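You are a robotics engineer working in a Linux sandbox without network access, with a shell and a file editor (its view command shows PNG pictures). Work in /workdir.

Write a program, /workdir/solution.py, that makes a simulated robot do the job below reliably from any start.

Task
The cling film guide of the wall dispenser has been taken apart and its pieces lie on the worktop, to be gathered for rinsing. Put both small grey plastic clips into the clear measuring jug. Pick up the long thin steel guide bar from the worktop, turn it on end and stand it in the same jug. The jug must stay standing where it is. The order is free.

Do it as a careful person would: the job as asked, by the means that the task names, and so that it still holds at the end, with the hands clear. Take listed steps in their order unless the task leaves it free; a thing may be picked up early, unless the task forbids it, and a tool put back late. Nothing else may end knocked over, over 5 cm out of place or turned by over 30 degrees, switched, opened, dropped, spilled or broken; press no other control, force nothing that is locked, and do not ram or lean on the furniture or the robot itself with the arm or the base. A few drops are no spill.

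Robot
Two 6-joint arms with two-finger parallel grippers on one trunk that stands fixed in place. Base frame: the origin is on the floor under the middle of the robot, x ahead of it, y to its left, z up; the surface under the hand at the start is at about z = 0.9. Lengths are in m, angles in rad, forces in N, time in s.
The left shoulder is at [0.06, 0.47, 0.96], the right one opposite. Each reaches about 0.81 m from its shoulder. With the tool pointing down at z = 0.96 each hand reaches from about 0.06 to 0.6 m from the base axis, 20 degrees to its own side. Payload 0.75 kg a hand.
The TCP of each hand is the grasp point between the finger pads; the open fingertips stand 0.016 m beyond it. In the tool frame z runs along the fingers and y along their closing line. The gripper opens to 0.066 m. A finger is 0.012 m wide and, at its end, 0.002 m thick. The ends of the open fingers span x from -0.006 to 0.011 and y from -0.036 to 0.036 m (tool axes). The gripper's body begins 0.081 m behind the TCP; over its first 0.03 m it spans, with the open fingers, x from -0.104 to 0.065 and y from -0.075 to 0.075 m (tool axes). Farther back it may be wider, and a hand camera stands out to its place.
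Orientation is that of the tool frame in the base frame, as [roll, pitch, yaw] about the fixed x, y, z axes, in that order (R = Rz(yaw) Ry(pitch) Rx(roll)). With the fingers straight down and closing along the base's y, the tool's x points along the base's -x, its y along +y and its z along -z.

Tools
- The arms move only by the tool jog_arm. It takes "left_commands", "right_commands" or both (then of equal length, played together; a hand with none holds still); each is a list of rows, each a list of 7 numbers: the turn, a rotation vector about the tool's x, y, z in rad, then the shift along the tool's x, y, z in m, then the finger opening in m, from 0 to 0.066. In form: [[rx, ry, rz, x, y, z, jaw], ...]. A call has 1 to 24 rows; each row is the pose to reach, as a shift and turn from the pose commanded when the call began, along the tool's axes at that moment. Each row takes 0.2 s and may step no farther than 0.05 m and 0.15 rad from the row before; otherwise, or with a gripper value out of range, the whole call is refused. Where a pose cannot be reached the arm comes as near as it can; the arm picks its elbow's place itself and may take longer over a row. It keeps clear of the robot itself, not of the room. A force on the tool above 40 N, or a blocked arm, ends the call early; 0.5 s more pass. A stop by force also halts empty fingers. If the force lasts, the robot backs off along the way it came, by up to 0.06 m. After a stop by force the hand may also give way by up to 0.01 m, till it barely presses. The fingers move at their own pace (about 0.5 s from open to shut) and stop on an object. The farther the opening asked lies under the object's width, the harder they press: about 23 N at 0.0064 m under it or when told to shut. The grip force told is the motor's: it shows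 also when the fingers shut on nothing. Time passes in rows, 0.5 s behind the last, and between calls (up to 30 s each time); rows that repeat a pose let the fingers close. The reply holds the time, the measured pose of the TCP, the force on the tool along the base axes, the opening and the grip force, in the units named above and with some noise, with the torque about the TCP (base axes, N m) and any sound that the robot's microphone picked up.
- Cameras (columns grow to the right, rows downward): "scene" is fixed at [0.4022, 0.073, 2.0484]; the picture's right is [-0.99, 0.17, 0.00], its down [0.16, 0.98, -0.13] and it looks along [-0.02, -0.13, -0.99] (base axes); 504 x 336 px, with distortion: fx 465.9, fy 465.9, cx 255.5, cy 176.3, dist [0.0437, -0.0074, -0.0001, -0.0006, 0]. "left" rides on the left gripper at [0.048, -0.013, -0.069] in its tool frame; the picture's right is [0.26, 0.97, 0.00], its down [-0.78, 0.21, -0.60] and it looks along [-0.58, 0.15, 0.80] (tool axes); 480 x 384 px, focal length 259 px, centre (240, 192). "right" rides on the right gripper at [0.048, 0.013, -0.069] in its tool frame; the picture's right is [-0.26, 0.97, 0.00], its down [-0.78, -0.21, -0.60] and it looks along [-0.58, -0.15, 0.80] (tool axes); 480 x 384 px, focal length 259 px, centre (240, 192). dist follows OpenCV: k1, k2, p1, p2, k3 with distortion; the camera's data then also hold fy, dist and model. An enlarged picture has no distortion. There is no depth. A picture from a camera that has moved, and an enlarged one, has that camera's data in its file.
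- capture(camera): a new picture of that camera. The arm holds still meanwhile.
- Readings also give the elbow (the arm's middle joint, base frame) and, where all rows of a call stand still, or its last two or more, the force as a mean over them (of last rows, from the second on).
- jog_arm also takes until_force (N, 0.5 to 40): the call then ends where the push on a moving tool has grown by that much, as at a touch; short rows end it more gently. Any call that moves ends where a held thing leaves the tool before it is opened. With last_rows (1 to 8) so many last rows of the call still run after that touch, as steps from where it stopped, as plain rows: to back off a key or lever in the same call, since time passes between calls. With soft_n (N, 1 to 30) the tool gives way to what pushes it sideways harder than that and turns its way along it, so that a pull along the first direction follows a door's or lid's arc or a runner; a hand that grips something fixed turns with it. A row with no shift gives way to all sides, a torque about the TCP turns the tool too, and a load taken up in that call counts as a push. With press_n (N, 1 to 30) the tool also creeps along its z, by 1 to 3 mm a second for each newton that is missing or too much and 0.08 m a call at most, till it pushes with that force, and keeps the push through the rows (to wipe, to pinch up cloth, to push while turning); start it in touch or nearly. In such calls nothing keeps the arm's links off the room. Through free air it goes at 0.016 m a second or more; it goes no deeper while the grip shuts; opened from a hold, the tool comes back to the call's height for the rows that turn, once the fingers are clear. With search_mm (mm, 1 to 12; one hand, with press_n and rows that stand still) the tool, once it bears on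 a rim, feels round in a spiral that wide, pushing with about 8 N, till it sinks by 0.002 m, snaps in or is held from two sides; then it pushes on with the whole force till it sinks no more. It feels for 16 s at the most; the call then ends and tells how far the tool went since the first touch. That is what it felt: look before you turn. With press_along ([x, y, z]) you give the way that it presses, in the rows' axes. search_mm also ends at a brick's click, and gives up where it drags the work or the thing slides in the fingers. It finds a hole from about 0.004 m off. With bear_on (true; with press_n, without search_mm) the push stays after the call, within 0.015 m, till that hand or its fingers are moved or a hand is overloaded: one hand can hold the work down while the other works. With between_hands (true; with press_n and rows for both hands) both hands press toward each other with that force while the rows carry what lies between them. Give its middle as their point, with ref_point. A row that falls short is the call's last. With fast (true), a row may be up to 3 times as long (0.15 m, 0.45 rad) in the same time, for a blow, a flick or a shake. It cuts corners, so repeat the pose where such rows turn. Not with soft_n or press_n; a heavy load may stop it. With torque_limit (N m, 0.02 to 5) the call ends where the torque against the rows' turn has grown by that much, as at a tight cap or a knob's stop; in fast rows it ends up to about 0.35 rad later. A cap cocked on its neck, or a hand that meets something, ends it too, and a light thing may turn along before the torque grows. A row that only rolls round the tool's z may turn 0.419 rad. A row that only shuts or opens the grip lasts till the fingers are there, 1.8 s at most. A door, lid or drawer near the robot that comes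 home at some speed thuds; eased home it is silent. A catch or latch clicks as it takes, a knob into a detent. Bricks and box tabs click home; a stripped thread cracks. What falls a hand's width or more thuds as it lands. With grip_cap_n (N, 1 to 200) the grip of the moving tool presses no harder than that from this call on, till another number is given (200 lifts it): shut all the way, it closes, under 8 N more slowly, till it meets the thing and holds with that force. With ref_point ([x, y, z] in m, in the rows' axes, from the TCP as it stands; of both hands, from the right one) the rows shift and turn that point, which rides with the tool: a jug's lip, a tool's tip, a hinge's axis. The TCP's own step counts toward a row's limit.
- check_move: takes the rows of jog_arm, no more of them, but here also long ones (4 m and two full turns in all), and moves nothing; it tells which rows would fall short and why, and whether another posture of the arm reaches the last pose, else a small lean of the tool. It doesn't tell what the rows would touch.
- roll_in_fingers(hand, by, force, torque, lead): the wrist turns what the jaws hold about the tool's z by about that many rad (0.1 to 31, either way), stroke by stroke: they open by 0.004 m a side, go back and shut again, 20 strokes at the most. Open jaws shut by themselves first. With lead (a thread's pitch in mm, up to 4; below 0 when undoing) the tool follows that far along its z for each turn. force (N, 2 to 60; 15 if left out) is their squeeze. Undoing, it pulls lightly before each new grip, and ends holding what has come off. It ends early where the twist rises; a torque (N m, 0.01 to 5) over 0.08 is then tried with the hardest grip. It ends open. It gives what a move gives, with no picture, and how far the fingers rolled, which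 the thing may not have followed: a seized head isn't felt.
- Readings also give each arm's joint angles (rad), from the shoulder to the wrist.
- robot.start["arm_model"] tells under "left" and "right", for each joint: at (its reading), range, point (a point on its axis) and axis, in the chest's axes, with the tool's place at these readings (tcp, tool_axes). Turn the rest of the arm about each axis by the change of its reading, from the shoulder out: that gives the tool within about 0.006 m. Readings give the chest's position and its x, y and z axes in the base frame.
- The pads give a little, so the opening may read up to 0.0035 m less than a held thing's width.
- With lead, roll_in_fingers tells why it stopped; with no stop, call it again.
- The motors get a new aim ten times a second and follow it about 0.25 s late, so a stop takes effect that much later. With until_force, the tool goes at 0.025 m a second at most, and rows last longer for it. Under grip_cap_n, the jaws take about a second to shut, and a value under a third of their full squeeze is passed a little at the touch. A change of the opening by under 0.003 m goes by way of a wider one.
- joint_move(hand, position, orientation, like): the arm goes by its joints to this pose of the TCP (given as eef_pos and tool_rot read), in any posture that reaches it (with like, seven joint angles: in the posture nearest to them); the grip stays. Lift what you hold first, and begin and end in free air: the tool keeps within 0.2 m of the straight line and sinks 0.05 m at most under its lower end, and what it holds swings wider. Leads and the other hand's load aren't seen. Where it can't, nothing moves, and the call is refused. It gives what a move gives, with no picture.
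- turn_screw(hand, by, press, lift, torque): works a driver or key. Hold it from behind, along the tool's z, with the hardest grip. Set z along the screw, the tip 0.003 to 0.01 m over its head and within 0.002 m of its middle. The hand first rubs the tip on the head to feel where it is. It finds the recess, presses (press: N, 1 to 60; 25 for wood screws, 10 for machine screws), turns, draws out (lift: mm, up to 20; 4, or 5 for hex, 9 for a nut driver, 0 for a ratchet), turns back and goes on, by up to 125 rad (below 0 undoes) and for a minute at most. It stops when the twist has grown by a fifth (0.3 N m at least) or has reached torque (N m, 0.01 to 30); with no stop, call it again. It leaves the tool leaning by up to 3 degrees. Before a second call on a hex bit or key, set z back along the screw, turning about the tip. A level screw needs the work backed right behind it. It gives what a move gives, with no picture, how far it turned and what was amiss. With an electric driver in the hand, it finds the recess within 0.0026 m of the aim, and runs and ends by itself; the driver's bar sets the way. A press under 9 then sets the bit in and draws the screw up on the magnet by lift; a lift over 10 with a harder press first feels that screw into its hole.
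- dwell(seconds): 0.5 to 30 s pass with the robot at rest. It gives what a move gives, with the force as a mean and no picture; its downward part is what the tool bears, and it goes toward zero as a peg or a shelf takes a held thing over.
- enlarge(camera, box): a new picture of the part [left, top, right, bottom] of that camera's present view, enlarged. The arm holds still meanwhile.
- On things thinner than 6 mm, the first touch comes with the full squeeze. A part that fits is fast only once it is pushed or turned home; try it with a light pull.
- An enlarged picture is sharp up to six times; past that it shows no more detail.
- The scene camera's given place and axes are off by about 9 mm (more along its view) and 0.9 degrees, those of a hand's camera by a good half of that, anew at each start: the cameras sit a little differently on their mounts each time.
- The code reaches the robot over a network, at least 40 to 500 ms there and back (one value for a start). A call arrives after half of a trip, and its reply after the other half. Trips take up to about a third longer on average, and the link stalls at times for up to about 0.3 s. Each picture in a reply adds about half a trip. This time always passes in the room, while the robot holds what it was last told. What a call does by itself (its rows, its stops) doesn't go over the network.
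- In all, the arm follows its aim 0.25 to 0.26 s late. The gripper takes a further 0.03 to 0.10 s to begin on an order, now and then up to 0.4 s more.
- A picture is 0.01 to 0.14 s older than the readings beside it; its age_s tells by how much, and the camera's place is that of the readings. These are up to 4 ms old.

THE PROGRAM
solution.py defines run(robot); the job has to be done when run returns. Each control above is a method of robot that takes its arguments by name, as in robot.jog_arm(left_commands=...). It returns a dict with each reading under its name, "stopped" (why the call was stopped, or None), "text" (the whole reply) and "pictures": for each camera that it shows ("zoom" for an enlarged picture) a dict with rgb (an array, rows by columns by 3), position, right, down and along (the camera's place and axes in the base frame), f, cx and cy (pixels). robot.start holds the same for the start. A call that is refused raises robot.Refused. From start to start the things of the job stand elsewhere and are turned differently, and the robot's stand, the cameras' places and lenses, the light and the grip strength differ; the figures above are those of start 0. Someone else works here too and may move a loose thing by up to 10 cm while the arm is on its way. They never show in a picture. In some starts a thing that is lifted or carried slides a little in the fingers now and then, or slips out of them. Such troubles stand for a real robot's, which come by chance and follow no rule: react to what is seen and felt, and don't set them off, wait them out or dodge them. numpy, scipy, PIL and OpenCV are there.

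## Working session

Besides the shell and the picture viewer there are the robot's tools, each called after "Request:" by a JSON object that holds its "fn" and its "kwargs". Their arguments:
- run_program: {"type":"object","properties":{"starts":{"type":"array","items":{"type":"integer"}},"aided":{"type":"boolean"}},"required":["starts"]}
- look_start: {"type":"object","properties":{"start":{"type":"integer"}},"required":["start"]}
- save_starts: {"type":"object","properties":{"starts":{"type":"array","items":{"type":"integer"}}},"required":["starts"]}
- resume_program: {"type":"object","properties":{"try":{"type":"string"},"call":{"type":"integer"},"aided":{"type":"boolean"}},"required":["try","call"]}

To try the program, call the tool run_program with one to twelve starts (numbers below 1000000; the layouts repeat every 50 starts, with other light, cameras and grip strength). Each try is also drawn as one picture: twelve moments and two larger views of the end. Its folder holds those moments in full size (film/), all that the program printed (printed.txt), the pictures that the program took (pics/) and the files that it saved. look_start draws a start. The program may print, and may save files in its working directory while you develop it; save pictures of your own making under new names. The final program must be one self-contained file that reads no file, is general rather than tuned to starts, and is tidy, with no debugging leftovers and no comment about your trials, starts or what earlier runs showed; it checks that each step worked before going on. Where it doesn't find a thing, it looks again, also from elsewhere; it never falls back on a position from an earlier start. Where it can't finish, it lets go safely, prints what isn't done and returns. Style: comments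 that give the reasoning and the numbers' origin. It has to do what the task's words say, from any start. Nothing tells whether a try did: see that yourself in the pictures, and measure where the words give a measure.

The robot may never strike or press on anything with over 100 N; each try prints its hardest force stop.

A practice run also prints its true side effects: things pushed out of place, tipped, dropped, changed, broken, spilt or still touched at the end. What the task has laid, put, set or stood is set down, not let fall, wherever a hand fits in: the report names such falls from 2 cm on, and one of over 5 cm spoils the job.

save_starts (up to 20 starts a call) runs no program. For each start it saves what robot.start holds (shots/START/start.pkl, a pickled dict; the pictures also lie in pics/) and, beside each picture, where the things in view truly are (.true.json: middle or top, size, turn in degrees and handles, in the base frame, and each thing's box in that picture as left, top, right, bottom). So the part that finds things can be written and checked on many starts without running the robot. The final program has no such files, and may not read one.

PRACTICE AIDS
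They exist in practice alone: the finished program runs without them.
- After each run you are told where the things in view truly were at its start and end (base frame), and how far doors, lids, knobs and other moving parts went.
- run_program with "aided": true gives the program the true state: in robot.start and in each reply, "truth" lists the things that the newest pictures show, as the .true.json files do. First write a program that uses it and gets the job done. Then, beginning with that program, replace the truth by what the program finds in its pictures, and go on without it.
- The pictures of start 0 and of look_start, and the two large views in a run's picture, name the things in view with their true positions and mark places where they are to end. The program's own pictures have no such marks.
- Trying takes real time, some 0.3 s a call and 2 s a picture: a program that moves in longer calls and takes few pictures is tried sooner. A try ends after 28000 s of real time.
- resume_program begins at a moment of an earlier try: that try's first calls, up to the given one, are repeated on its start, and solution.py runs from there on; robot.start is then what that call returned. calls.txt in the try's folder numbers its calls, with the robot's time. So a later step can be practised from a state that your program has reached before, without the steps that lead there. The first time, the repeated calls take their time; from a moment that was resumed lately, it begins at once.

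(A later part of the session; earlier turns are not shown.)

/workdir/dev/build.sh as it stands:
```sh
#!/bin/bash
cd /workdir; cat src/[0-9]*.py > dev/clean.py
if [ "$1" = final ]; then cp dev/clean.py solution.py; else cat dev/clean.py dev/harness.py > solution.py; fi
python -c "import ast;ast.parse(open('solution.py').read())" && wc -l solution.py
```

```bash
cd /workdir && sed -n 520,1060p solution.py
```

```text
            out = off_segment(grid, np.zeros(2), 40 * way) - radius - 2
            inside, around = out < 0, (out > 3) & (out < 12) & (grid @ way < 20)
            score = cv2.filter2D(vote.astype(np.float32), -1, inside / inside.sum() - around / around.sum())
            score = (score / 2 - 0.1 * (off / 70) ** 2) * (off < 80)
            if score.max() > best[0]:
                best = score.max(), np.unravel_index(score.argmax(), score.shape)
        if best[0] < 0.6 or bare[best[1]] < 0.016:          # the bar may run on unseen from there
            return None
        return cast(self.spot(best[1]), self.eye, foot[2])

    def leaning_bar(self, jug, earlier):
        """The bar if it stands in the jug, its foot at one wall and its side on the rim opposite."""
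        changed, best = blur(self.changed(earlier, jug.foot), 2), (0.0, None)
        for azimuth, lean, aside in product(np.arange(0, 360, 3) * DEG, (27, 32, 37), (-0.012, 0, 0.012)):
            bar = bar_in(jug, azimuth, lean * DEG, aside)
            points = bar.points()[4:]       # the foot is dimmed by the jug
            shown = self.read(self.open, points)
            spacing = np.linalg.norm(np.diff(self.pixels(points), axis=0), axis=1).mean() * MM
            score = ((self.read(changed, points) - 0.6) * shown).sum() * spacing
            if score > best[0]:
                best = score, bar
        # Even leaning toward the camera, it shows over 0.08 m; that scores 0.03.
        return best[1] if best[0] > 0.02 else None

    # ---- everything else

    def clutter(self):
        """A function for the distance of points from the crockery and food, which are coloured."""
        coloured = large(self.open & (np.hypot(self.blue, self.green) > 0.25), 200)
        away = ndimage.distance_transform_edt(~coloured) * MM

        def gap(points):
            at = self.pixels(points * [1, 1, 0] + (CLUTTER - 0.02) * UP).astype(int)
            rows, columns = np.clip(at, 0, np.array(away.shape) - 1).T
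            return np.hypot(away[rows, columns], np.maximum(0, points[:, 2] - CLUTTER))
        return gap


class Overhead:
    """The scene camera.  Enlarged three times, it has about a pixel to the millimetre."""

    def __init__(self, robot):
        self.robot = robot
        self.size = np.array(robot.start["pictures"]["scene"]["rgb"].shape[1::-1])
        self.shift = np.zeros(3)            # brings what it sees to where the hands find it

    def view(self, low, high):
        box = [int(round(v)) for v in (*low, *high)]
        view = View(self.robot.enlarge(camera="scene", box=box)["pictures"]["zoom"])
        view.eye += self.shift
        return view

    def chart(self, points=None):
        """The worktop: the whole picture, and those ninths of it enlarged that hold the points."""
        if points is None:
            points = np.array(list(product(*(np.linspace(a, b, 12)[1:-1] for a, b in zip(*AREA)), [TOP])))
        views = [self.view((0, 0), self.size)]
        at = np.clip(views[0].pixels(points), 0, self.size)
        for corner in product((0.0, 0.32, 0.64), repeat=2):
            low, high = self.size * corner, self.size * np.add(corner, 0.36)
            if np.all((at >= low) & (at <= high), axis=1).any():
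                views.append(self.view(low, high))
        return Chart(views, *AREA)

# ---------------------------------------------------------------- the arms

# The tool's axes with all wrist joints at zero, in the forearm's axes (x along the forearm).
FLANGE = np.array([[0.0, 0.0, 1.0], [0.0, 1.0, 0.0], [-1.0, 0.0, 0.0]])
MOVING = [0, 1, 3, 4, 5, 6]                 # the third of the seven listed joints is fixed


@lru_cache(maxsize=None)
def hand_points(jaw):
    """Points on the fingers, the gripper's body and its camera, in the tool frame.

    The fingers are wedges that widen from their ends to 0.06 m by 0.035 m; the body is a cross
    of the rail (along y) and a bracket (along x), as wide as the robot's description says.
    """
    points = []
    for z in np.linspace(TIP[2], -0.075, 8):
        part = min(1.0, (TIP[2] - z) / 0.07)
        points += [(TIP[0] + sx * (0.007 + 0.023 * part), sy * (jaw / 2 + 0.002 + 0.033 * part), z)
                   for sx in (-1, 0, 1) for sy in (-1, 1)]
    for z in (-0.081, -0.115):
        points += product((-0.035, 0.0, 0.035), np.linspace(-0.075, 0.075, 9), [z])
        points += product(np.linspace(-0.104, 0.065, 10), (-0.03, 0.0, 0.03), [z])
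    points += product((0.035, 0.063), (-0.026, 0.0, 0.026), (-0.057, -0.081))
    points += product((-0.04, 0.04), (-0.04, 0.04), (-0.14, -0.17, -0.2, -0.23))
    return np.array(points)


class Arm:
    """One arm: its kinematics, its newest readings and its moves."""

    def __init__(self, robot, name):
        self.robot, self.name, self.reply, self.jaw = robot, name, robot.start, JAW_OPEN
        self.load = None                    # what the hand holds, as a Rod in the tool frame
        self.grasp, self.source = None, None    # how it was taken, and how it lay then
        self.mounts = []                    # measurements of how far its camera sits off its place
        model, chest = robot.start["arm_model"][name], np.array(robot.start["chest position"])
        point, at = np.array(model["point"]) + chest, model["at"]
        upper, fore = point[3] - point[1], point[5] - point[3]
        self.shoulder, self.range = point[1], np.array(model["range"])[MOVING]
        self.upper, self.fore = np.linalg.norm(upper), np.linalg.norm(fore)
        self.hand = np.linalg.norm(model["tcp"] + chest - point[5])
        self.mirror = np.sign(model["axis"][0][2])      # one arm is the other's mirror image
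        # The links' slopes at zero readings, taken in the arm's own plane, which may be swung aside.
        outward = np.cross(model["axis"][1], UP)
        self.upper_rise = np.arctan2(upper[2], upper @ outward) + at[1]
        self.fore_rise = np.arctan2(fore[2], fore @ outward) + at[1] + at[3]
        # It waits straight ahead of its shoulder, fingers down, out of the scene camera's way.
        self.home = self.solve((self.shoulder + [0.24, 0.0, 0.2], frame(-UP, -heading(0))))
        self.measure_mount(View(robot.start["pictures"][name]))

    @property
    def joints(self):
        return np.array(self.reply[self.name + "_joint angles"])[MOVING]

    @property
    def pose(self):
        return (np.array(self.reply[self.name + "_eef_pos"]),
                Rotation.from_euler("xyz", self.reply[self.name + "_tool_rot"]).as_matrix())

    @property
    def width(self):
        return self.reply[self.name + "_gripper_width"]

    @property
    def at_home(self):
        return np.abs(self.joints - self.home).max() < 0.1

    def forward(self, q):
        """The tool's pose at joint angles q, and the elbow's place."""
        swing = turn(2, self.mirror * q[0])
        elbow = self.shoulder + (swing @ turn(1, q[1] - self.upper_rise))[:, 0] * self.upper
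        fore = swing @ turn(1, q[1] + q[2] - self.fore_rise)
        axes = fore @ turn(0, self.mirror * q[3]) @ turn(1, q[4]) @ turn(0, self.mirror * q[5]) @ FLANGE
        return (elbow + fore[:, 0] * self.fore + axes[:, 2] * self.hand, axes), elbow

    def solve(self, pose, spare=0.02):
        """Joint angles for a pose, or None.

        Only one posture is used (elbow up, wrist bent one way by 0.25 rad or more), so that no
        path crosses a singular pose.  `spare` of the reach, and a like part of each joint's
        range, is kept for corrections.
        """
        wrist = pose[0] - pose[1][:, 2] * self.hand - self.shoulder
        far, a, b = np.linalg.norm(wrist), self.upper, self.fore
        if not 0.2 < far < a + b - spare:
            return None
        swing, rise = bearing(wrist), np.arcsin(wrist[2] / far)
        upper = rise + np.arccos((a * a + far * far - b * b) / (2 * a * far))
        fore = rise - np.arccos((b * b + far * far - a * a) / (2 * b * far))
        m = (turn(2, swing) @ turn(1, -fore)).T @ pose[1] @ FLANGE.T
        q = np.array([self.mirror * swing, self.upper_rise - upper,
                      self.fore_rise - self.upper_rise + upper - fore,
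                      self.mirror * np.arctan2(m[1, 0], -m[2, 0]), np.arccos(np.clip(m[0, 0], -1, 1)),
                      self.mirror * np.arctan2(m[0, 1], m[0, 2])])
        margin = 5 * spare
        inside = np.all(q > self.range[:, 0] + margin) and np.all(q < self.range[:, 1] - margin)
        return q if inside and q[4] > 0.15 + margin else None

    def solve_all(self, poses, spare=0.02):
        """Joint angles for a chain of poses, or None if one fails or a joint would wrap round."""
        chain = []
        for pose in poses:
            q = self.solve(pose, spare)
            if q is None or (chain and np.abs(q - chain[-1]).max() > 1.5):
                return None
            chain.append(q)
        return chain

    def measure_mount(self, view):
        """Note the shift of the camera that puts the fingers' near corners where they show.

        The camera sits some millimetres off its given place, too much for so small a clip.
        """
        corners = np.array([[0.007, side * (self.width / 2 + 0.001), TIP[2]] for side in (-1, 1)])
        pointing = corners + [[0.0016, 0.0011, 0], [0.0016, -0.0011, 0]]    # halving each corner
        expected = view.pixels(placed(corners, self.pose))
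        tips = [view.fingertip(pixel, ahead - pixel, 55)
                for pixel, ahead in zip(expected, view.pixels(placed(pointing, self.pose)))]
        if all(tip is not None for tip in tips):
            fit = least_squares(lambda shift: (view.pixels(placed(corners - shift, self.pose)) - tips).ravel(),
                                np.zeros(3))
            if np.linalg.norm(fit.fun) < 1.8 and np.linalg.norm(fit.x) < 0.025:
                self.mounts.append(fit.x)

    def chart(self, low, high):
        """What the hand's camera sees of the worktop between two corners."""
        view = View(self.robot.capture(camera=self.name)["pictures"][self.name])
        if self.load is None and self.pose[0][2] > CLUTTER:     # lower down, shadows blunt the tips
            self.measure_mount(view)
        if self.mounts:
            view.eye += self.pose[1] @ np.median(self.mounts, axis=0)
        return Chart([view], low, high)

    def jog(self, rows, **options):
        rows = [[float(v) for v in row] for row in rows]
        self.reply = self.robot.jog_arm(**{self.name + "_commands": rows}, **options)
        return self.reply["stopped"]

    def follow(self, path, pace=1.0, **options):
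        """Run along path(0..1), a pose; returns why the move was stopped, or None.

        At pace 1 a row takes 0.035 m or 0.12 rad at most, which leaves room under the limits of
        0.05 m and 0.15 rad; the move starts and ends more slowly, so that nothing is flung.
        """
        parts = np.linspace(0, 1, 121)      # 120 divides evenly among a route's legs
        poses = [path(t) for t in parts]
        steps = [max(np.linalg.norm(b[0] - a[0]) / 0.035,
                     np.linalg.norm(turn_between(a[1], b[1])) / 0.12, 1e-6) / pace
                 for a, b in zip(poses, poses[1:])]
        run = np.concatenate([[0], np.cumsum(steps)])
        count = int(np.ceil(run[-1]))
        share = np.ones(count) if count < 3 else np.array([0.4] + [1] * count + [0.4])
        marks = np.concatenate([[0], np.cumsum(share)]) * run[-1] / share.sum()
        poses = [path(t) for t in np.interp(marks, run, parts)]
        for first in range(0, len(poses) - 1, 24):
            p, axes = poses[first]
            stop = self.jog([[*turn_between(axes, b), *((a - p) @ axes), self.jaw]
                             for a, b in poses[first + 1:first + 25]], **options)
            if stop:
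                return stop
        return None

    def check(self, stop):
        if self.load is not None and (self.width < 0.005 or "left the" in (stop or "")):
            self.load = None
            raise Setback("the %s hand lost what it held" % self.name)
        if stop:
            raise Setback("the %s arm was stopped: %s" % (self.name, stop))

    def line(self, goal, pace=1.0):
        start = self.pose
        self.check(self.follow(lambda t: pose_between(start, goal, t), pace))

    def settle(self, goal, within=0.002, pace=1.0):
        """Go straight to a pose and work off what the soft joints leave, up to 0.01 m.

        Far out, friction holds the shoulder while the elbow bends, so that a descent runs on by
        half its length, 0.03 m at the most.  It therefore first stops short.
        """
        sink = self.pose[0][2] - goal[0][2]
        if sink > 0.02:
            self.line(pose_between(goal, self.pose, min(0.4, 0.03 / sink)), pace)
        self.line(goal, pace)
        for _ in range(3):
            if np.linalg.norm(goal[0] - self.pose[0]) < within:
                break
            self.line(pose_between(self.pose, goal, 0.8))

    def swing(self, stations, pace=1.0):
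        """Go by the joints through a list of joint angles."""
        stations = np.array([self.joints] + list(stations))
        marks = np.linspace(0, 1, len(stations))
        self.check(self.follow(
            lambda t: self.forward([np.interp(t, marks, column) for column in stations.T])[0], pace))

    def touch_down(self, lowest):
        """Sink with a push of 3 N until the hand bears on something; False if it got to `lowest`.

        A plain stop on force would mistake the joints' friction for a touch; pressing discounts
        it.  Eight rows sink about 0.011 m, of which the first may all go into that friction.
        """
        for call in range(12):
            height = self.pose[0][2]
            if height < lowest:
                return False
            down = [float(v) for v in -UP @ self.pose[1]]
            self.check(self.jog([[0, 0, 0, 0, 0, 0, self.jaw]] * 8, press_n=3.0, press_along=down))
            if call and height - self.pose[0][2] < 0.001:
                return True
        return False

    def grip(self, jaw):
        """Open or shut the fingers; three rows give them the 0.5 s that they need."""
        self.jaw = jaw
        self.jog([[0, 0, 0, 0, 0, 0, jaw]] * 3)


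# ---------------------------------------------------------------- planning

def cost_of(option):
    return option[0]


class Room:
    """What the hands must keep off."""

    def __init__(self):
        self.jug = None
        self.standing = None                # the bar, once it leans in the jug
        self.lying = []                     # clips and bar on the worktop
        self.front = np.inf                 # the least x at which the worktop is known to be
        self.eye = None                     # the scene camera's place
        self.clutter = None                 # distance of points from everything else on it

    def gap(self, points):
        """Least distance of the points from the tall things."""
        gap = 1.0 if self.jug is None else self.jug.gap(points).min()
        if self.standing is not None:       # it may have rolled along the rim
            gap = min(gap, self.standing.gap(points).min() - 0.01)
        if self.clutter is not None:
            gap = min(gap, self.clutter(points).min())
        return gap


def clearances(arm, q, room):
    """How far the hand, the forearm and the load are, at joint angles q, from the tall things,
    from the low ones (the foil roll is 0.04 m thick), from the robot itself, and from the
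    dispenser's open lid, which hangs over the back of the worktop."""
    pose, elbow = arm.forward(q)
    wrist = pose[0] - pose[1][:, 2] * arm.hand
    points = np.vstack([placed(hand_points(max(arm.jaw, 0.02)), pose), np.linspace(elbow, wrist, 8) - 0.035 * UP])
    own = 1.0
    if arm.load is not None:
        load = arm.load.carried(pose).points()
        points = np.vstack([points, load])
        own = min(off_segment(load, elbow, wrist).min() - 0.03,
                  off_segment(load, arm.shoulder, elbow).min() - 0.04, load[:, 0].min() - 0.08)
    lid = np.maximum(0.72 - points[:, 0], 1.24 - points[:, 2]).min()
    return room.gap(points), points[:, 2].min() - TOP - 0.04, own, lid


def shortfall(arm, stations, room, wanted):
    """By how much a joint path misses the wanted clearance.

    Its ends may have less; away from them it has to gain a fifth of the way that it has gone.
    """
    path = np.vstack([np.linspace(a, b, 2 + int(np.abs(b - a).max() / 0.04))
                      for a, b in zip([arm.joints] + stations, stations)])
    gaps = np.array([clearances(arm, q, room) for q in path])
    places = np.array([arm.forward(q)[0][0] for q in path])
    near_ends = [gaps[end] - 0.003 + np.linalg.norm(places - places[end], axis=1)[:, None] / 5 for end in (0, -1)]
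    return (np.minimum(wanted, np.minimum(*near_ends)) - gaps).max()


def route(arm, goal, room):
    """Joint stations to the goal: straight if that is clear, else with the arm raised or drawn back.

    Clear is 0.045 m: 0.02 for the error of a thing's place, the rest for the arm's sag, its
    own errors and its cutting of corners.
    """
    start, options, tried = arm.joints, [[goal]], []
    for lift, fold in product((0.15, 0.3, 0.5, 0.8), (0.0, 0.3, -0.25)):
        up = np.array([0, -lift, fold * lift * 2, 0, 0, 0])
        options += [[start + part * (goal - start) + up, goal] for part in (0.5, 0.2, 0.8)]
        options.append([start + up, goal + up, goal])
    for far in (0.04, 0.08, 0.12):
        back = arm.solve(shifted(arm.pose, -far * arm.pose[1][:, 2]))
        options += [] if back is None else [[back, goal]]
    for stations in options:
        if all(arm.solve(arm.forward(q)[0], 0.008) is not None for q in stations[:-1]):
            tried.append((shortfall(arm, stations, room, 0.045), stations))
            if tried[-1][0] <= 0:
                return stations
    _, stations = min(tried, key=cost_of)
    if shortfall(arm, stations, room, 0.012) > 0.004:
        raise Setback("no clear way for the %s arm" % arm.name)
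    return stations


class Grasp:
    """A way to take a lying thing from above, given relative to the thing.

    yaw: of the tool's x against the thing's axis; pitch: lean of the tool toward its x;
    roll: lean toward one finger; offset: of the grip from the thing's middle, along its axis.
    """

    def __init__(self, yaw, pitch, roll, offset, jaw):
        self.yaw, self.pitch, self.roll, self.offset, self.jaw = yaw, pitch, roll, offset, jaw
        self.cost = 0.0

    def pose(self, thing):
        axes = frame(-UP, heading(bearing(thing.axis) + self.yaw)) @ turn(0, self.roll) @ turn(1, -self.pitch)
        return thing.middle + thing.axis * self.offset - axes @ PAD, axes

    def way_in(self, thing):
        """Poses from which the hand looks at the thing, from afar and from close by, and the grip."""
        grip = self.pose(thing)
        return [shifted(grip, -0.08 * grip[1][:, 2] + 0.02 * UP), shifted(grip, 0.03 * UP), grip]


def tight_spots(arm, grasp, thing, room, others):
    """What the tight spots of a grasp cost; infinite if it is out of reach or strikes something."""
    poses = grasp.way_in(thing)
    chain = arm.solve_all(poses)
    if chain is None:
        return np.inf
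    hand = hand_points(grasp.jaw)
    gap = min(room.gap(placed(hand, pose)) for pose in poses[1:])
    gap = min(gap, room.gap(placed(hand_points(JAW_OPEN), poses[0])))
    body = placed(hand[hand[:, 2] < -0.03], poses[-1])
    if gap < 0.004 or body[:, 2].min() < TOP + 0.016:
        return np.inf
    fingers = placed(hand[hand[:, 2] > -0.03], poses[-1])
    beside = min([other.gap(fingers).min() for other in others], default=1.0)
    return 150 * max(0, 0.03 - gap) + 500 * max(0, 0.007 - beside) + 3 * (beside < 0.001) + 0.1 * abs(chain[0][5])


def ranked(arm, grasps, thing, room):
    """Those of the grasps that the arm can make, the best first."""
    others = [other for other in room.lying if other is not thing]
    for grasp in grasps:
        grasp.cost += tight_spots(arm, grasp, thing, room, others)
    return sorted((grasp for grasp in grasps if grasp.cost < np.inf), key=lambda grasp: grasp.cost)


def clip_grasps(arm, clip, room):
    """The grasps of a clip that this arm can make, the best first.

    Best is across the tube with the tool upright.  Leaning along the tube does little harm; a
    lean toward one finger lifts the other off the tube, and an askew grip must turn the clip.
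    Both count double in a grip on its ends, where the fingers hold only its thin wall.
    """
    found = []
    for quarter, skew, pitch, roll, play in product(range(4), (0, -18, 18), (0, 12, 24, 33, -12, -22, -32),
                                                    (0, -10, 10), (0.022, 0.013)):
        endwise = quarter % 2
        grasp = Grasp((90 * quarter + skew) * DEG, pitch * DEG, roll * DEG, 0.0,
                      play + (CLIP_LENGTH if endwise else 2 * CLIP_RADIUS))
        grasp.cost = (2.5 * endwise + (abs(skew) / 15 + abs(roll) / 6) * (1 + endwise)
                      + (pitch / 20) ** 2 + 0.02 / play - 0.9)
        found.append(grasp)
    return ranked(arm, found, clip, room)


def clip_release(arm, room):
    """The cost and the poses over and in the jug's mouth for letting a clip go, or None.

    The hand is wider than the jug, so only the fingers fit in: as deep as leaves 0.017 m all
    round, which covers the errors of the jug's place and of the hand's.  The farther the jug,
    the more the tool must lean, and the less deep it gets.
    """
    jug, hand, best = room.jug, hand_points(0.03), None
    outward = bearing(jug.foot - arm.shoulder)
    for side, lean, spin, past in product((0, -20, 20), range(10, 86, 5), (0, 140, -140), (0.01, -0.002, -0.014)):
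        way = heading(outward + side * DEG)
        axes = frame(way * np.sin(lean * DEG) - UP * np.cos(lean * DEG), -way) @ turn(2, spin * DEG)
        at_rim = (jug.foot + way * past + UP * JUG_HEIGHT - axes @ PAD, axes)
        for height in np.arange(0.05, -0.07, -0.005):
            pose, over = shifted(at_rim, height * UP), shifted(at_rim, max(height + 0.015, 0.04) * UP)
            if arm.solve_all([over, pose]) is None:
                continue
            if room.gap(placed(hand, pose)) < 0.017:
                break
            cost = 30 * height + 400 * max(0, height - 0.015) + abs(side) / 200 + abs(spin) / 500 + 10 * abs(past)
            if best is None or cost < best[0]:
                higher = shifted(over, 0.02 * UP)
                best = cost, over if arm.solve(higher) is None else higher, pose
    return best


def bar_way(jug, held, azimuth, spin, slant):
    """Poses that stand the held bar in the jug: over it, in its mouth, low in it, on its floor.

    `held` is the bar in the tool frame, its axis from foot to top.  The bar ends leaning toward
    `azimuth`, with the hand turned round it by `spin` from its lower side.  Left alone it comes
    to rest at 32 degrees, its foot at the far wall.  It is brought to 18, with the foot 0.016 m
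    past the middle, which keeps 0.018 m from both the wall and the rim.  Higher up it leans by
    `slant` more, which shortens the reach to a far jug.
    """
    side, in_tool, poses = heading(azimuth), frame(held.axis, np.array([0.0, 0.0, -1.0])), []
    for out, height, more in ((0.0, JUG_HEIGHT + 0.055, slant), (0.0, JUG_HEIGHT - 0.03, slant),
                              (-0.016, 0.045, 0.0), (-0.016, JUG_FLOOR + 0.003, 0.0)):
        lean = 18 * DEG + more
        axes = frame(side * np.sin(lean) + UP * np.cos(lean), side) @ turn(2, spin) @ in_tool.T
        poses.append((jug.foot + side * out + UP * height - axes @ held.ends()[0], axes))
    return poses


def backed_off(arm, pose):
    """The hand drawn back from a bar that it let go, as far as the arm's folding allows.

    Tipping to its rest, the bar sinks 0.045 m in between the fingers, and 0.07 if it stood
    8 degrees steeper than reckoned; 0.13 m leaves room to swing away even then.
    """
    poses = [shifted(pose, -far * pose[1][:, 2] + 0.01 * UP) for far in (0.13, 0.115, 0.1, 0.085)]
    return next((back for back in poses if arm.solve(back) is not None), poses[-1])


def hiding(held, pose, room):
    """How far the hand reaches into the scene camera's view of the bar's last 0.04 m."""
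    foot = held.carried(pose).ends()[0]
    hand = cast(placed(hand_points(0.02), pose), room.eye, foot[2])
    return max(0.0, 0.04 - np.linalg.norm(hand - foot, axis=1).min())


def showing_pose(arm, over, room, chart, failed):
    """A pose level with `over` and near it, in which the scene camera sees the bar's foot before
    0.05 m of bare worktop; not near those in `failed`.  The arm errs much the same in both."""
    bare, options = chart.bare(room.jug), []
    for shift in np.vstack([np.zeros(3)] + [circle(out, 0.0) for out in (0.02, 0.04, 0.06, 0.09, 0.12)]):
        pose = shifted(over, shift)
        q = arm.solve(pose)
        if q is not None and min(clearances(arm, q, room)) > 0.025:
            lacking = np.maximum(0, [0.05, 0.03, 0.015] - chart.read(bare, arm.load.carried(pose).points()[:9:4]))
            again = sum(np.linalg.norm(pose[0] - other[0]) < 0.05 for other in failed)
            cost = np.linalg.norm(shift) + lacking @ [4, 2, 1] + 6 * hiding(arm.load, pose, room) + again
            options.append((cost, pose))
    return min(options, key=cost_of, default=(0, over))[1]


def bar_stand(arm, held, room, near):
    """The cost and the stance (azimuth, spin, slant) of the best way to stand the bar, or None."""
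    hand, best = hand_points(0.045), None
    inward = bearing(arm.shoulder - room.jug.foot)
    for slant, side, spin in product((0, 6, 12), (0, -20, 20, -40, 40, -60, 60), (0, -15, 15, -30, 30)):
        cost = slant / 2 + abs(side) / 60 + abs(spin) / 20
        if best is not None and cost > best[0]:
            continue
        stance = inward + side * DEG, spin * DEG, slant * DEG
        poses = bar_way(room.jug, held, *stance)
        poses.append(backed_off(arm, poses[-1]))
        chain = arm.solve_all(poses)
        if chain is None:
            continue
        points = np.vstack([placed(hand, pose) for pose in poses[2:]])
        gap = min(room.gap(points), points[:, 2].min() - TOP - 0.02)
        cramped = 0.13 - np.linalg.norm(poses[-1][0] - poses[-2][0])
        cost += (150 * max(0, 0.025 - gap) + 40 * cramped + 40 * hiding(held, poses[0], room)
                 + 0.3 * np.abs(chain[0] - near)[3:].sum() + 4 * max(0, 0.55 - min(q[4] for q in chain)))
        if gap > 0.008 and (best is None or cost < best[0]):
            best = cost, stance
    return best


def upright(held):
    """The held bar with its axis from foot to top; the top is on the hand camera's side."""
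    return Rod(held.middle, held.axis * np.sign(held.axis[0]), held.length, held.radius)


def bar_grasps(arm, bar, room):
    """The grasps of the bar that this arm can make, the best first.

    The tool leans toward the bar's future top: the bar's lean in the jug then leaves the hand
    about level, clear of jug and worktop.  The grip is a little above the middle, so that the
    bar hangs foot down and the fingers stay well over the rim.
    """
    found = []
```

```bash
cd /workdir && sed -n 1060,1340p solution.py
```

```text
    found = []
    for end, pitch, roll, offset in product((1, -1), (25, 32, 15), (0, -8, 8, -15, 15), (0.03, 0.05, 0.075)):
        grasp = Grasp(0.0 if end > 0 else np.pi, pitch * DEG, roll * DEG, end * offset, 0.038)
        grasp.cost = abs(pitch - 25) / 15 + (roll / 10) ** 2 + (offset - 0.03) * 50
        found.append(grasp)
    return ranked(arm, found, bar, room)


def free_places(thing, room, front, near):
    """The ways to lay a thing on free worktop, as Rods, those nearest to a point first.

    They leave room for fingers, and keep 0.015 m behind `front`, where the edge may be: it runs
    along y to within 2 degrees.
    """
    places = product(front + np.arange(0.03, 0.22, 0.02), np.arange(-0.3, 0.31, 0.02), [LYING])
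    for place, yaw in product(sorted(places, key=lambda place: np.linalg.norm(place - near)),
                              np.arange(0, 360, 22.5) * DEG):
        laid = Rod(place, heading(yaw), thing.length, thing.radius)
        points = laid.points()
        if points[:, 0].min() > front + 0.015 and room.gap(points) > 0.05 and all(
                other is thing or other.gap(points).min() > 0.028 for other in room.lying):
            yield laid


def reachable(arm, grasp, thing, room, places):
    """Those of the places where this grasp can lay the thing down with room to spare."""
    others = [other for other in room.lying if other is not thing]
    return (laid for laid in places if tight_spots(arm, grasp, laid, room, others) < 1)


def relay(arm, grasps, thing, room, toward, onward):
    """The cost, grasp and place for laying a thing down as far toward a point as the arm gets.

    `onward` tells what it costs to go on from a place.  The thing keeps its lie in the fingers,
    so a far place needs a tool that leans all along: the best grasp of each kind is weighed.
    """
    places = list(free_places(thing, room, min(room.front, thing.middle[0]), toward)) if grasps else []
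    kinds, best = {}, (np.inf, None, None)
    for grasp in grasps:
        kinds.setdefault((round(grasp.yaw / (90 * DEG)), grasp.pitch), grasp)
    for grasp in kinds.values():
        if grasp.cost < best[0]:
            for laid in islice(reachable(arm, grasp, thing, room, places), 0, 24, 3):
                best = min(best, (grasp.cost + onward(laid), grasp, laid), key=cost_of)
    return best


# ---------------------------------------------------------------- the job

class Job:
    """Looks, picks the next step, does it, and looks again."""

    ROUNDS = 20                             # three steps are needed; the rest is for setbacks
    TRIES = 6                               # for a thing at one place

    def __init__(self, robot):
        self.robot, self.overhead, self.room = robot, Overhead(robot), Room()
        self.arms = [Arm(robot, "left"), Arm(robot, "right")]
        self.clips, self.bars = [], []      # what is seen on the worktop
        self.sure, self.bar = 0, None       # the likeliest of those bars
        self.lookalikes = []                # those that stayed when the bar was lifted
        self.jug_in_view = False            # of the scene camera
        self.jug_places = []                # where that camera saw it, survey by survey
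        self.in_jug = 0                     # clips seen to have arrived in the jug
        self.dropped_in = 0                 # clips let go there
        self.jug_floor = None               # where it showed their colour at the last survey
        self.clip_away = False              # since then, one has been lifted and not laid down
        self.before_bar = None              # the last chart in which the bar still lay
        self.bar_lifted = False
        self.foot_missed = False            # the held bar's foot has once not been found
        self.bar_in_jug = False             # seen standing there
        self.tried = []                     # (place, arm, grasp) of every failed try, and this one
        self.searches = 0
        self.disputed = None                # a clip, and how far from its place a hand saw it
        self.aligned = False                # the scene camera has been checked against a hand

    def work(self):
        for _ in range(self.ROUNDS):
            try:
                self.survey()
                if not self.step():
                    return
            except (Setback, self.robot.Refused) as trouble:
                print("setback:", trouble)
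                self.recover()
        self.survey()

    def undone(self):
        """What is left of the job, by the newest survey."""
        left = [] if self.room.jug else ["the jug was not found"]
        if self.jug_places and np.linalg.norm(self.jug_places[-1] - self.jug_places[0]) > 0.05:
            left.append("the jug is no longer where it stood")      # 0.05 m is the task's limit
        if self.in_jug < 2:
            left.append("%d of the 2 clips seen in the jug" % self.in_jug)
        return left + ([] if self.bar_in_jug else ["the bar is not seen standing in the jug"])

    # ---- looking

    def survey(self):
        """Find everything anew, with both hands empty and out of the way."""
        for arm in self.arms:
            self.unload(arm)
            self.go_home(arm)
        room, chart = self.room, self.overhead.chart()
        if self.disputed is not None:
            chart = self.settle_dispute(chart)
        room.eye, room.clutter, room.jug = chart.eye, chart.clutter(), chart.jug()
        self.clips, self.bars, self.bar_in_jug = chart.clips(), chart.bars(), False
        self.take_stock()
        self.jug_in_view = room.jug is not None
        if self.jug_in_view:
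            self.jug_places.append(room.jug.foot - self.overhead.shift)
        else:
            self.search(lambda: room.jug is not None)
        if room.jug is not None:
            self.count_clips(chart)
            self.place_bar(chart)

    def place_bar(self, chart):
        """Tell whether the bar lies on the worktop or stands in the jug.

        From above, the standing bar passes for a lying one, but for its ends and its place.
        """
        room = self.room
        lies = self.sure > 2.3 and self.bar.gap(room.jug.foot) > JUG_FOOT / 2
        if lies:
            room.front = min(room.front, self.bar.middle[0])
        if lies or not self.bar_lifted:
            room.standing = None
        else:
            seen = chart.leaning_bar(room.jug, self.before_bar)
            self.bar_in_jug, room.standing = seen is not None, seen or room.standing
        if room.standing is None:
            self.before_bar = chart
        else:
            self.bars = []
            self.take_stock()

    def count_clips(self, chart):
        """A clip has arrived if the jug's floor shows its colour where it did not before.

        Two of them may overlap, so they are counted as they come.  Even on end and against the
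        other, a clip adds 130 pixels; the camera's grain adds 20 at the most.
        """
        before, self.jug_floor = self.jug_floor, chart.clip_colour_in(self.room.jug)
        if self.clip_away and (self.jug_floor & ~grown(before, 2)).sum() > 50:
            self.in_jug += 1
        self.clip_away = False

    def align(self, seen, known, close):
        """Correct the scene camera by a clip that a hand sees, from afar or from `close` by.

        Its 0.009 m and 0.9 degrees put everything some 0.02 m off, which is all the room that the
        fingers have in the jug.  Three quarters of a difference are put down to it, the rest to
        the arm.  A larger one may as well mean that the clip was moved: a new survey will tell.
        """
        off = level(seen.middle - known.middle)
        if self.aligned or known is self.bar or self.room.standing is not None:
            return
        if np.linalg.norm(off) > (0.022 if close else 0.04):
            self.disputed = known, off
            self.tried.pop()                # the grasp is not at fault
            raise Setback("the hand and the scene camera disagree about a clip's place")
        if close:
            self.overhead.shift += 0.75 * off
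            self.room.jug.foot += 0.75 * off
            self.aligned = True

    def settle_dispute(self, chart):
        """If the clip still lies where it did, the difference was the camera's error."""
        (known, off), self.disputed = self.disputed, None
        if all(np.linalg.norm(clip.middle - known.middle) > 0.008 for clip in chart.clips()):
            return chart
        self.overhead.shift += 0.75 * off
        return self.overhead.chart()

    def take_stock(self):
        """Note what lies on the worktop.

        A clip within the jug's foot is in the jug.  Four failed tries on what was taken for the
        bar count as much against it as an end that is not seen.
        """
        room = self.room
        if room.jug is not None:
            self.clips = [clip for clip in self.clips
                          if np.linalg.norm(level(clip.middle - room.jug.foot)) > JUG_FOOT]
        bars = [(sure, bar) for sure, bar in self.bars if sure > 0
                and all(np.linalg.norm(bar.middle - other.middle) > 0.03 for other in self.lookalikes)]
        self.sure, self.bar = max(bars, key=lambda one: one[0] - len(self.tries(one[1])) / 4, default=(0, None))
        room.lying = self.clips + ([self.bar] if self.bar else [])

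    def search(self, found):
        """Look over the worktop with the hands' cameras, until `found` says that it is enough.

        Past the fingers, these four views of each hand together show all that the arms reach.
        """
        self.searches += 1
        for arm in self.arms:
            for ahead, aside, lean in ((0.26, 0.12, 10), (0.2, 0.12, 0), (0.38, 0.2, 0), (0.44, 0.2, 20)):
                if found():
                    break
                place = np.array([ahead, aside * np.sign(arm.shoulder[1]), RIM + 0.11])
                goal = arm.solve((place, frame(turn(1, -lean * DEG) @ -UP, -heading(0))))
                if goal is None or clearances(arm, goal, self.room)[0] < 0.045:
                    continue
                arm.swing(route(arm, goal, self.room))
                chart = arm.chart(*AREA)
                self.room.jug = self.room.jug or chart.jug()
                if self.sure < 1 and self.room.standing is None:
                    self.bars += chart.bars()
                # From this far off, the hand's camera errs by up to 0.04 m.
                self.clips += [clip for clip in chart.clips() if all(
                    np.linalg.norm(clip.middle - known.middle) > 0.04 for known in self.clips)]
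                self.take_stock()
            self.go_home(arm)

    def sight(self, arm, thing, within):
        """The thing as the hand's camera now sees it; it must be about where it was."""
        near = thing.middle + thing.axis * arm.grasp.offset
        chart = arm.chart(near - 0.14, near + 0.14)
        if thing.length == BAR_LENGTH:
            seen = chart.bar_near(thing, near)
        else:
            seen = self.which_clip(chart.clips(), thing)
        if seen is None or np.linalg.norm(seen.middle + thing.axis * arm.grasp.offset - near) > within:
            raise Setback("the %s hand does not find the thing where it lay" % arm.name)
        # On end, a clip has no direction; seen far aslant, its outline tells it only to 20 degrees.
        if thing.length == CLIP_LENGTH and (max(seen.axis[2], thing.axis[2]) > 0.5
                                            or chart.slant(seen.middle) > 50 * DEG):
            return Rod(seen.middle, thing.axis, seen.length, seen.radius)
        if abs(seen.axis @ thing.axis) < np.cos(30 * DEG):
            raise Setback("the thing under the %s hand has been turned" % arm.name)
        return Rod(seen.middle, seen.axis * np.sign(seen.axis @ thing.axis), seen.length, seen.radius)

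    def which_clip(self, seen, clip):
        """The nearest of the seen clips; of two that lie close together, the one whose neighbour fits."""
        others = [other for other in self.clips if other is not clip] if clip in self.clips else []

        def misfit(candidate):
            off = candidate.middle - clip.middle
            misses = [[np.linalg.norm(other.middle + off - each.middle) for each in seen] for other in others]
            return np.linalg.norm(off) + 2 * sum(min(0.025, *miss) for miss in misses)

        return min(seen, key=misfit, default=None)

    def jug_moved(self, also=()):
        """Look at the jug again, and note its new place if it has one.  Also returns the chart."""
        jug = self.room.jug
        ring = jug.foot + circle(JUG_RING, 0.0)
        chart = self.overhead.chart(np.vstack([ring, *also]))
        seen = chart.jug()
        if seen is None:
            unhidden = chart.open & (chart.blue < 0.03)     # by the hand, or by clips that lie on it
            if self.jug_in_view and chart.read(unhidden, ring).mean() > 0.6:
                raise Setback("the jug is no longer where it stood")
            return False, chart
        if np.linalg.norm(seen.foot - jug.foot) < 0.006:
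            return False, chart
        self.room.jug = seen
        return True, chart

    # ---- choosing

    def step(self):
        """Do the next thing; False if there is nothing more that can be done."""
        if self.room.jug is None:
            return False
        if min(self.in_jug, self.dropped_in) < 2:
            if self.in_jug < 2 and not self.wanted_clips() and self.searches < 2:
                self.search(self.wanted_clips)
            if self.fetch_clip():
                return True
        if self.room.standing is None:
            if self.sure < 1:
                self.search(lambda: self.sure > 1)
            return self.bar is not None and len(self.tries(self.bar)) < self.TRIES and self.fetch_bar()
        return False

    def tries(self, thing):
        return [(arm, grasp) for place, arm, grasp in self.tried if np.linalg.norm(place - thing.middle) < 0.015]
```

```bash
cd /workdir && sed -n 1340,1612p solution.py
```

```text
    def reluctance(self, thing, arm, grasp):
        """Extra cost for what has been tried on a thing at this place before: try another way."""
        return sum(1 + (a is arm) * (3 + 2 * (abs(np.sin(g.yaw - grasp.yaw)) < 0.5)) for a, g in self.tries(thing))

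    def wanted_clips(self):
        """The clips worth a try, the surest first; one that has failed twice may be no clip at all."""
        hopeful = [clip for clip in self.clips if len(self.tries(clip)) < self.TRIES]
        return sorted(hopeful, key=lambda clip: len(self.tries(clip)) // 2)

    def fetch_clip(self):
        """Bring a clip to the jug, or to the other arm if that gets much lower into the jug."""
        def ways(clip):
            for arm, cost in releases.items():
                for grasp in clip_grasps(arm, clip, self.room):
                    yield grasp.cost + cost - min(releases.values()), arm, grasp

        plans = {arm: clip_release(arm, self.room) for arm in self.arms}
        releases = {arm: cost_of(plan) for arm, plan in plans.items() if plan}
        clips, lacking = self.wanted_clips(), 2 - min(self.in_jug, self.dropped_in)
        return any(self.fetch(some, clip_grasps, ways, self.put_in_jug, 4)
                   for some in (clips[:lacking], clips[lacking:]) if releases)

    def fetch_bar(self):
        """Stand the bar in the jug; if no grasp does that well, first lay it where one does."""
        def ways(bar):
            for arm in self.arms:
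                for grasp in bar_grasps(arm, bar, self.room)[:12]:
                    pose = grasp.pose(bar)
                    plan = bar_stand(arm, upright(bar.in_tool(pose)), self.room, arm.solve(pose))
                    if plan:
                        yield grasp.cost + plan[0], arm, grasp

        return self.fetch([self.bar], bar_grasps, ways, self.stand_in_jug, 9)

    def fetch(self, things, grasps_of, ways, finish, detour):
        """Take one of the things and `finish` with it, or lay it down nearer to the jug's arm.

        `ways` lists the cost, arm and grasp of each way straight to the jug; `detour` is the cost
        of handling a thing twice.  Returns False if there is no way at all.
        """
        def onward(laid):
            return min(map(cost_of, ways(laid)), default=np.inf)

        room, best = self.room, (np.inf, None)
        for thing in things:
            for cost, arm, grasp in ways(thing):
                best = min(best, (cost + self.reluctance(thing, arm, grasp), thing, arm, grasp, None), key=cost_of)
        toward = min((arm.shoulder for arm in self.arms), key=lambda place: np.linalg.norm(place - room.jug.foot))
        for thing, arm in product(things, self.arms):
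            # Seeking a place takes long, so only grasps that may still pay are given one.
            grasps = [grasp for grasp in grasps_of(arm, thing, room) if grasp.cost + detour + 0.5 < best[0]]
            cost, grasp, place = relay(arm, grasps, thing, room, toward, onward)
            if place is not None:
                cost += detour + self.reluctance(thing, arm, grasp)
                best = min(best, (cost, thing, arm, grasp, place), key=cost_of)
        if best[0] == np.inf:
            return False
        _, thing, arm, grasp, place = best
        self.take(arm, grasp, thing)
        if place is None:
            finish(arm)
        else:
            self.lay_down(arm, place)
        self.tried.pop()
        return True

    # ---- handling

    def take(self, arm, grasp, thing):
        """Pick a thing up.  It is looked at from afar, from close by and with the fingers down,
        since it may be moved at any time, and the arm's own errors change on the way."""
        self.tried.append((thing.middle, arm, grasp))
        arm.grasp, arm.jaw, known = grasp, JAW_OPEN, thing  # wide open, the fingers hide least
        arm.swing(route(arm, arm.solve(grasp.way_in(thing)[0]), self.room))
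        # Once aligned, the cameras differ by under 0.05 m: what lies farther off has been moved.
        thing = self.sight(arm, thing, 0.05 if self.aligned and len(self.tries(known)) < 2 else 0.085)
        self.align(thing, known, False)
        arm.jaw = grasp.jaw
        for _ in range(4):
            way = grasp.way_in(thing)
            if arm.solve_all(way, 0.004) is None:
                raise Setback("the thing lies just out of the %s arm's reach" % arm.name)
            arm.settle(way[1])
            thing = self.sight(arm, thing, 0.03)
            self.align(thing, known, True)
            if not self.lined_up(arm, thing, 0.5):
                continue
            arm.touch_down(grasp.pose(thing)[0][2] - 0.015)
            thing = self.sight(arm, thing, 0.03)
            if self.lined_up(arm, thing, 0.7):
                break
            arm.line(shifted(arm.pose, 0.02 * UP))
        else:
            raise Setback("the %s hand could not line up with the thing" % arm.name)
        if thing.length == BAR_LENGTH:
            self.check_bar_ends(known)
        arm.line(shifted(arm.pose, 0.0015 * UP))            # the tips are not to scrape
        arm.grip(0.0)
        if arm.width < 0.005:
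            raise Setback("the %s hand closed on nothing" % arm.name)
        arm.load, arm.source = thing.in_tool(grasp.pose(thing)), thing
        self.room.lying.remove(known)
        self.room.front = min(self.room.front, thing.middle[0])
        self.clip_away = known is not self.bar
        if known is self.bar:
            self.bar_lifted = True
            self.lookalikes += [bar for _, bar in self.bars if known.gap(bar.middle) > 0.06]
        arm.settle(grasp.way_in(thing)[0], 0.01, 0.5)

    @staticmethod
    def lined_up(arm, thing, part):
        """Whether the thing is between the pads, using at most this part of the room that it has."""
        goal, (place, axes) = arm.grasp.pose(thing), arm.pose
        off = level(goal[0] - place) @ axes
        wide, long = 2 * thing.radius, min(thing.length, 0.07)
        if abs(np.sin(arm.grasp.yaw)) > 0.5:
            wide, long = long, wide
        askew = (8 if thing.length == BAR_LENGTH else 12) * DEG
        return (abs(off[1]) < part * (arm.jaw - wide) / 2 and np.hypot(off[0], off[2]) < part * long / 2
                and np.linalg.norm(turn_between(axes, goal[1])) < askew)

    def check_bar_ends(self, bar):
        """The hand's camera can't tell if the bar was pushed along its own line; the scene camera can."""
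        if not all(self.overhead.chart(np.array(bar.ends())).bar_ends(bar)) and len(self.tries(bar)) < 2:
            raise Setback("the bar has been moved")

    def lay_down(self, arm, place):
        """Lower the load until it bears on the worktop, and only then let go."""
        way = arm.grasp.way_in(place)
        arm.swing(route(arm, arm.solve(way[0], 0.0), self.room), 0.8)
        arm.settle(shifted(way[2], 0.018 * UP), 0.004, 0.6)
        if not arm.touch_down(way[2][0][2] - 0.02):
            raise Setback("the %s hand did not feel the worktop" % arm.name)
        arm.load, self.clip_away = None, False
        arm.grip(arm.grasp.jaw)
        arm.settle(way[0], 0.01, 0.6)

    def put_in_jug(self, arm):
        """Let the clip go in the jug's mouth, as low as the fingers get."""
        self.jug_moved()
        for _ in range(3):
            plan = clip_release(arm, self.room)
            if plan is None:
                break
            _, over, release = plan
            arm.swing(route(arm, arm.solve(over), self.room))
            arm.settle(over, 0.004)
            if self.jug_moved()[0]:
                continue
            arm.settle(release, 0.003, 0.4)
            if self.jug_moved()[0]:
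                arm.line(over, 0.6)
                continue
            arm.load = None
            arm.grip(arm.width + 0.012)
            self.dropped_in += 1
            arm.settle(over, 0.008, 0.6)
            return
        raise Setback("the %s hand can't bring the clip to the jug" % arm.name)

    def stand_in_jug(self, arm):
        """Turn the bar on end over the jug, lower it until it bears on the floor, and let go."""
        room, arm.load = self.room, upright(arm.load)
        self.jug_moved()
        for _ in range(3):
            plan = bar_stand(arm, arm.load, room, arm.joints)
            if plan is None:
                break
            _, stance = plan
            way = self.aim_bar(arm, stance)
            if way is None:
                continue
            arm.settle(way[0], 0.004, 0.6)
            if self.jug_moved()[0]:
                continue
            arm.line(way[1], 0.6)
            arm.settle(way[2], 0.004, 0.5)
            arm.settle(shifted(way[3], 0.025 * UP), 0.004, 0.4)
            # The bar's foot may be some 0.02 m higher than reckoned, or come to rest on a clip.
            if not arm.touch_down(way[3][0][2] - 0.035):
                raise Setback("the bar did not meet the jug's floor")
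            room.standing, arm.load = bar_in(room.jug, stance[0]), None
            arm.grip(0.018)                 # it first slides to its rest between the fingers
            arm.grip(0.045)
            arm.line(backed_off(arm, arm.pose), 0.3)
            return
        raise Setback("the %s hand can't bring the bar to the jug" % arm.name)

    def aim_bar(self, arm, stance):
        """Show the bar's foot to the scene camera; returns the way down, or None if the jug moved.

        A few degrees of error in the wrist, or a slip in the fingers, put the foot centimetres
        off.  So it is looked at, with the same camera that saw the jug, and the bar in the hand is
        from then on reckoned as it was seen.  If the foot is not found, the bar is laid down and
        taken afresh; the second time it goes in by the arm's readings alone.
        """
        room, failed, seen = self.room, [], False
        for _ in range(4):
            pose = showing_pose(arm, bar_way(room.jug, arm.load, *stance)[0], room, self.before_bar, failed)
            if arm.solve(pose) is None:
                return None
            if np.linalg.norm(turn_between(arm.pose[1], pose[1])) > 20 * DEG:
                arm.swing(route(arm, arm.solve(pose), room), 0.8)
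            arm.settle(pose, 0.006, 0.6)
            bar = arm.load.carried(arm.pose)
            moved, chart = self.jug_moved([bar.ends()[0] + circle(0.08, 0.0)])
            if moved:
                return None
            foot = chart.held_foot(bar, room.jug, self.before_bar)
            if foot is None:
                failed.append(pose)
                continue
            # Two thirds of the error are put down to a turn about the grip, one to a shift.
            off, seen = foot - bar.ends()[0], True
            axis = unit(placed(PAD, arm.pose) + off / 3 - foot)
            arm.load = Rod(foot + axis * BAR_LENGTH / 2, axis, BAR_LENGTH, BAR_RADIUS).in_tool(arm.pose)
            if np.linalg.norm(off) < 0.012:
                break
        if not seen and not self.foot_missed:
            self.foot_missed = True
            raise Setback("the bar's foot is not where it should be")
        way = bar_way(room.jug, arm.load, *stance)
        return None if arm.solve_all(way, 0.004) is None else way

    def go_home(self, arm):
        if not arm.at_home:
            arm.swing(route(arm, arm.home, self.room))
        if arm.load is None and arm.jaw != JAW_OPEN:
            arm.grip(JAW_OPEN)

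    def recover(self):
        """After a setback: lay down what a hand holds, back out and take the arms out of the way."""
        for arm in self.arms:
            for move in (self.back_out, self.unload, self.go_home):
                try:
                    move(arm)
                except (Setback, self.robot.Refused) as trouble:
                    print("setback:", trouble)

    def back_out(self, arm):
        """Draw an empty hand back from whatever it is near; lift a load over the jug and the clutter."""
        if arm.at_home:
            return
        if arm.load is None:
            if arm.jaw < 0.025:
                arm.grip(0.03)
            if arm.pose[0][2] < CLUTTER or self.room.gap(placed(hand_points(arm.jaw), arm.pose)) < 0.03 \
                    or arm.grasp and arm.grasp.offset:
                arm.line(backed_off(arm, arm.pose), 0.4)
            return
        points = arm.load.carried(arm.pose).points()
        over_jug = np.linalg.norm((points - self.room.jug.foot)[:, :2], axis=1).min() < JUG_RIM
        rise = (RIM + 0.04 if over_jug else CLUTTER + 0.02) - points[:, 2].min()
        if rise > 0:
            arm.line(shifted(arm.pose, rise * UP), 0.5)

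    def unload(self, arm):
        """Lay down what the hand holds: between the arms, where both get at it, or else where it lay."""
        if arm.load is not None:
            places = free_places(arm.load, self.room, self.room.front, UP * TOP)
            self.lay_down(arm, next(reachable(arm, arm.grasp, arm.load, self.room, places), arm.source))


def run(robot):
    job = Job(robot)
    try:
        job.work()
    except (Setback, robot.Refused) as trouble:
        print("setback:", trouble)
        job.recover()
    left = job.undone()
    print("not done: " + "; ".join(left) if left else "done: both clips and the bar are in the jug")
```

```bash
cd /workdir && tail -c 60 src/10_vision.py | od -c | tail -4; head -3 src/20_arm.py; printf '\n' >> src/10_vision.py; dev/build.sh final; grep -n -B3 "^# -----------" solution.py | head -40; cp solution.py dev/final_v4.py; md5sum solution.py
```

```text
0000020   ,       h   i   g   h   )   )  \n                            
0000040       r   e   t   u   r   n       C   h   a   r   t   (   v   i
0000060   e   w   s   ,       *   A   R   E   A   )  \n
0000074

# ---------------------------------------------------------------- the arms

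1613 solution.py
44-    """A step did not work; the job goes on with a fresh look at the scene."""
45-
46-
47:# ---------------------------------------------------------------- geometry
--
158-        return np.min(gaps, axis=0)
159-
160-
161:# ---------------------------------------------------------------- seeing
--
582-        return Chart(views, *AREA)
583-
584-
585:# ---------------------------------------------------------------- the arms
--
799-        self.jog([[0, 0, 0, 0, 0, 0, jaw]] * 3)
800-
801-
802:# ---------------------------------------------------------------- planning
--
1105-    return best
1106-
1107-
1108:# ---------------------------------------------------------------- the job
994d611e16f3a423f548d1fde61c5778  solution.py
```

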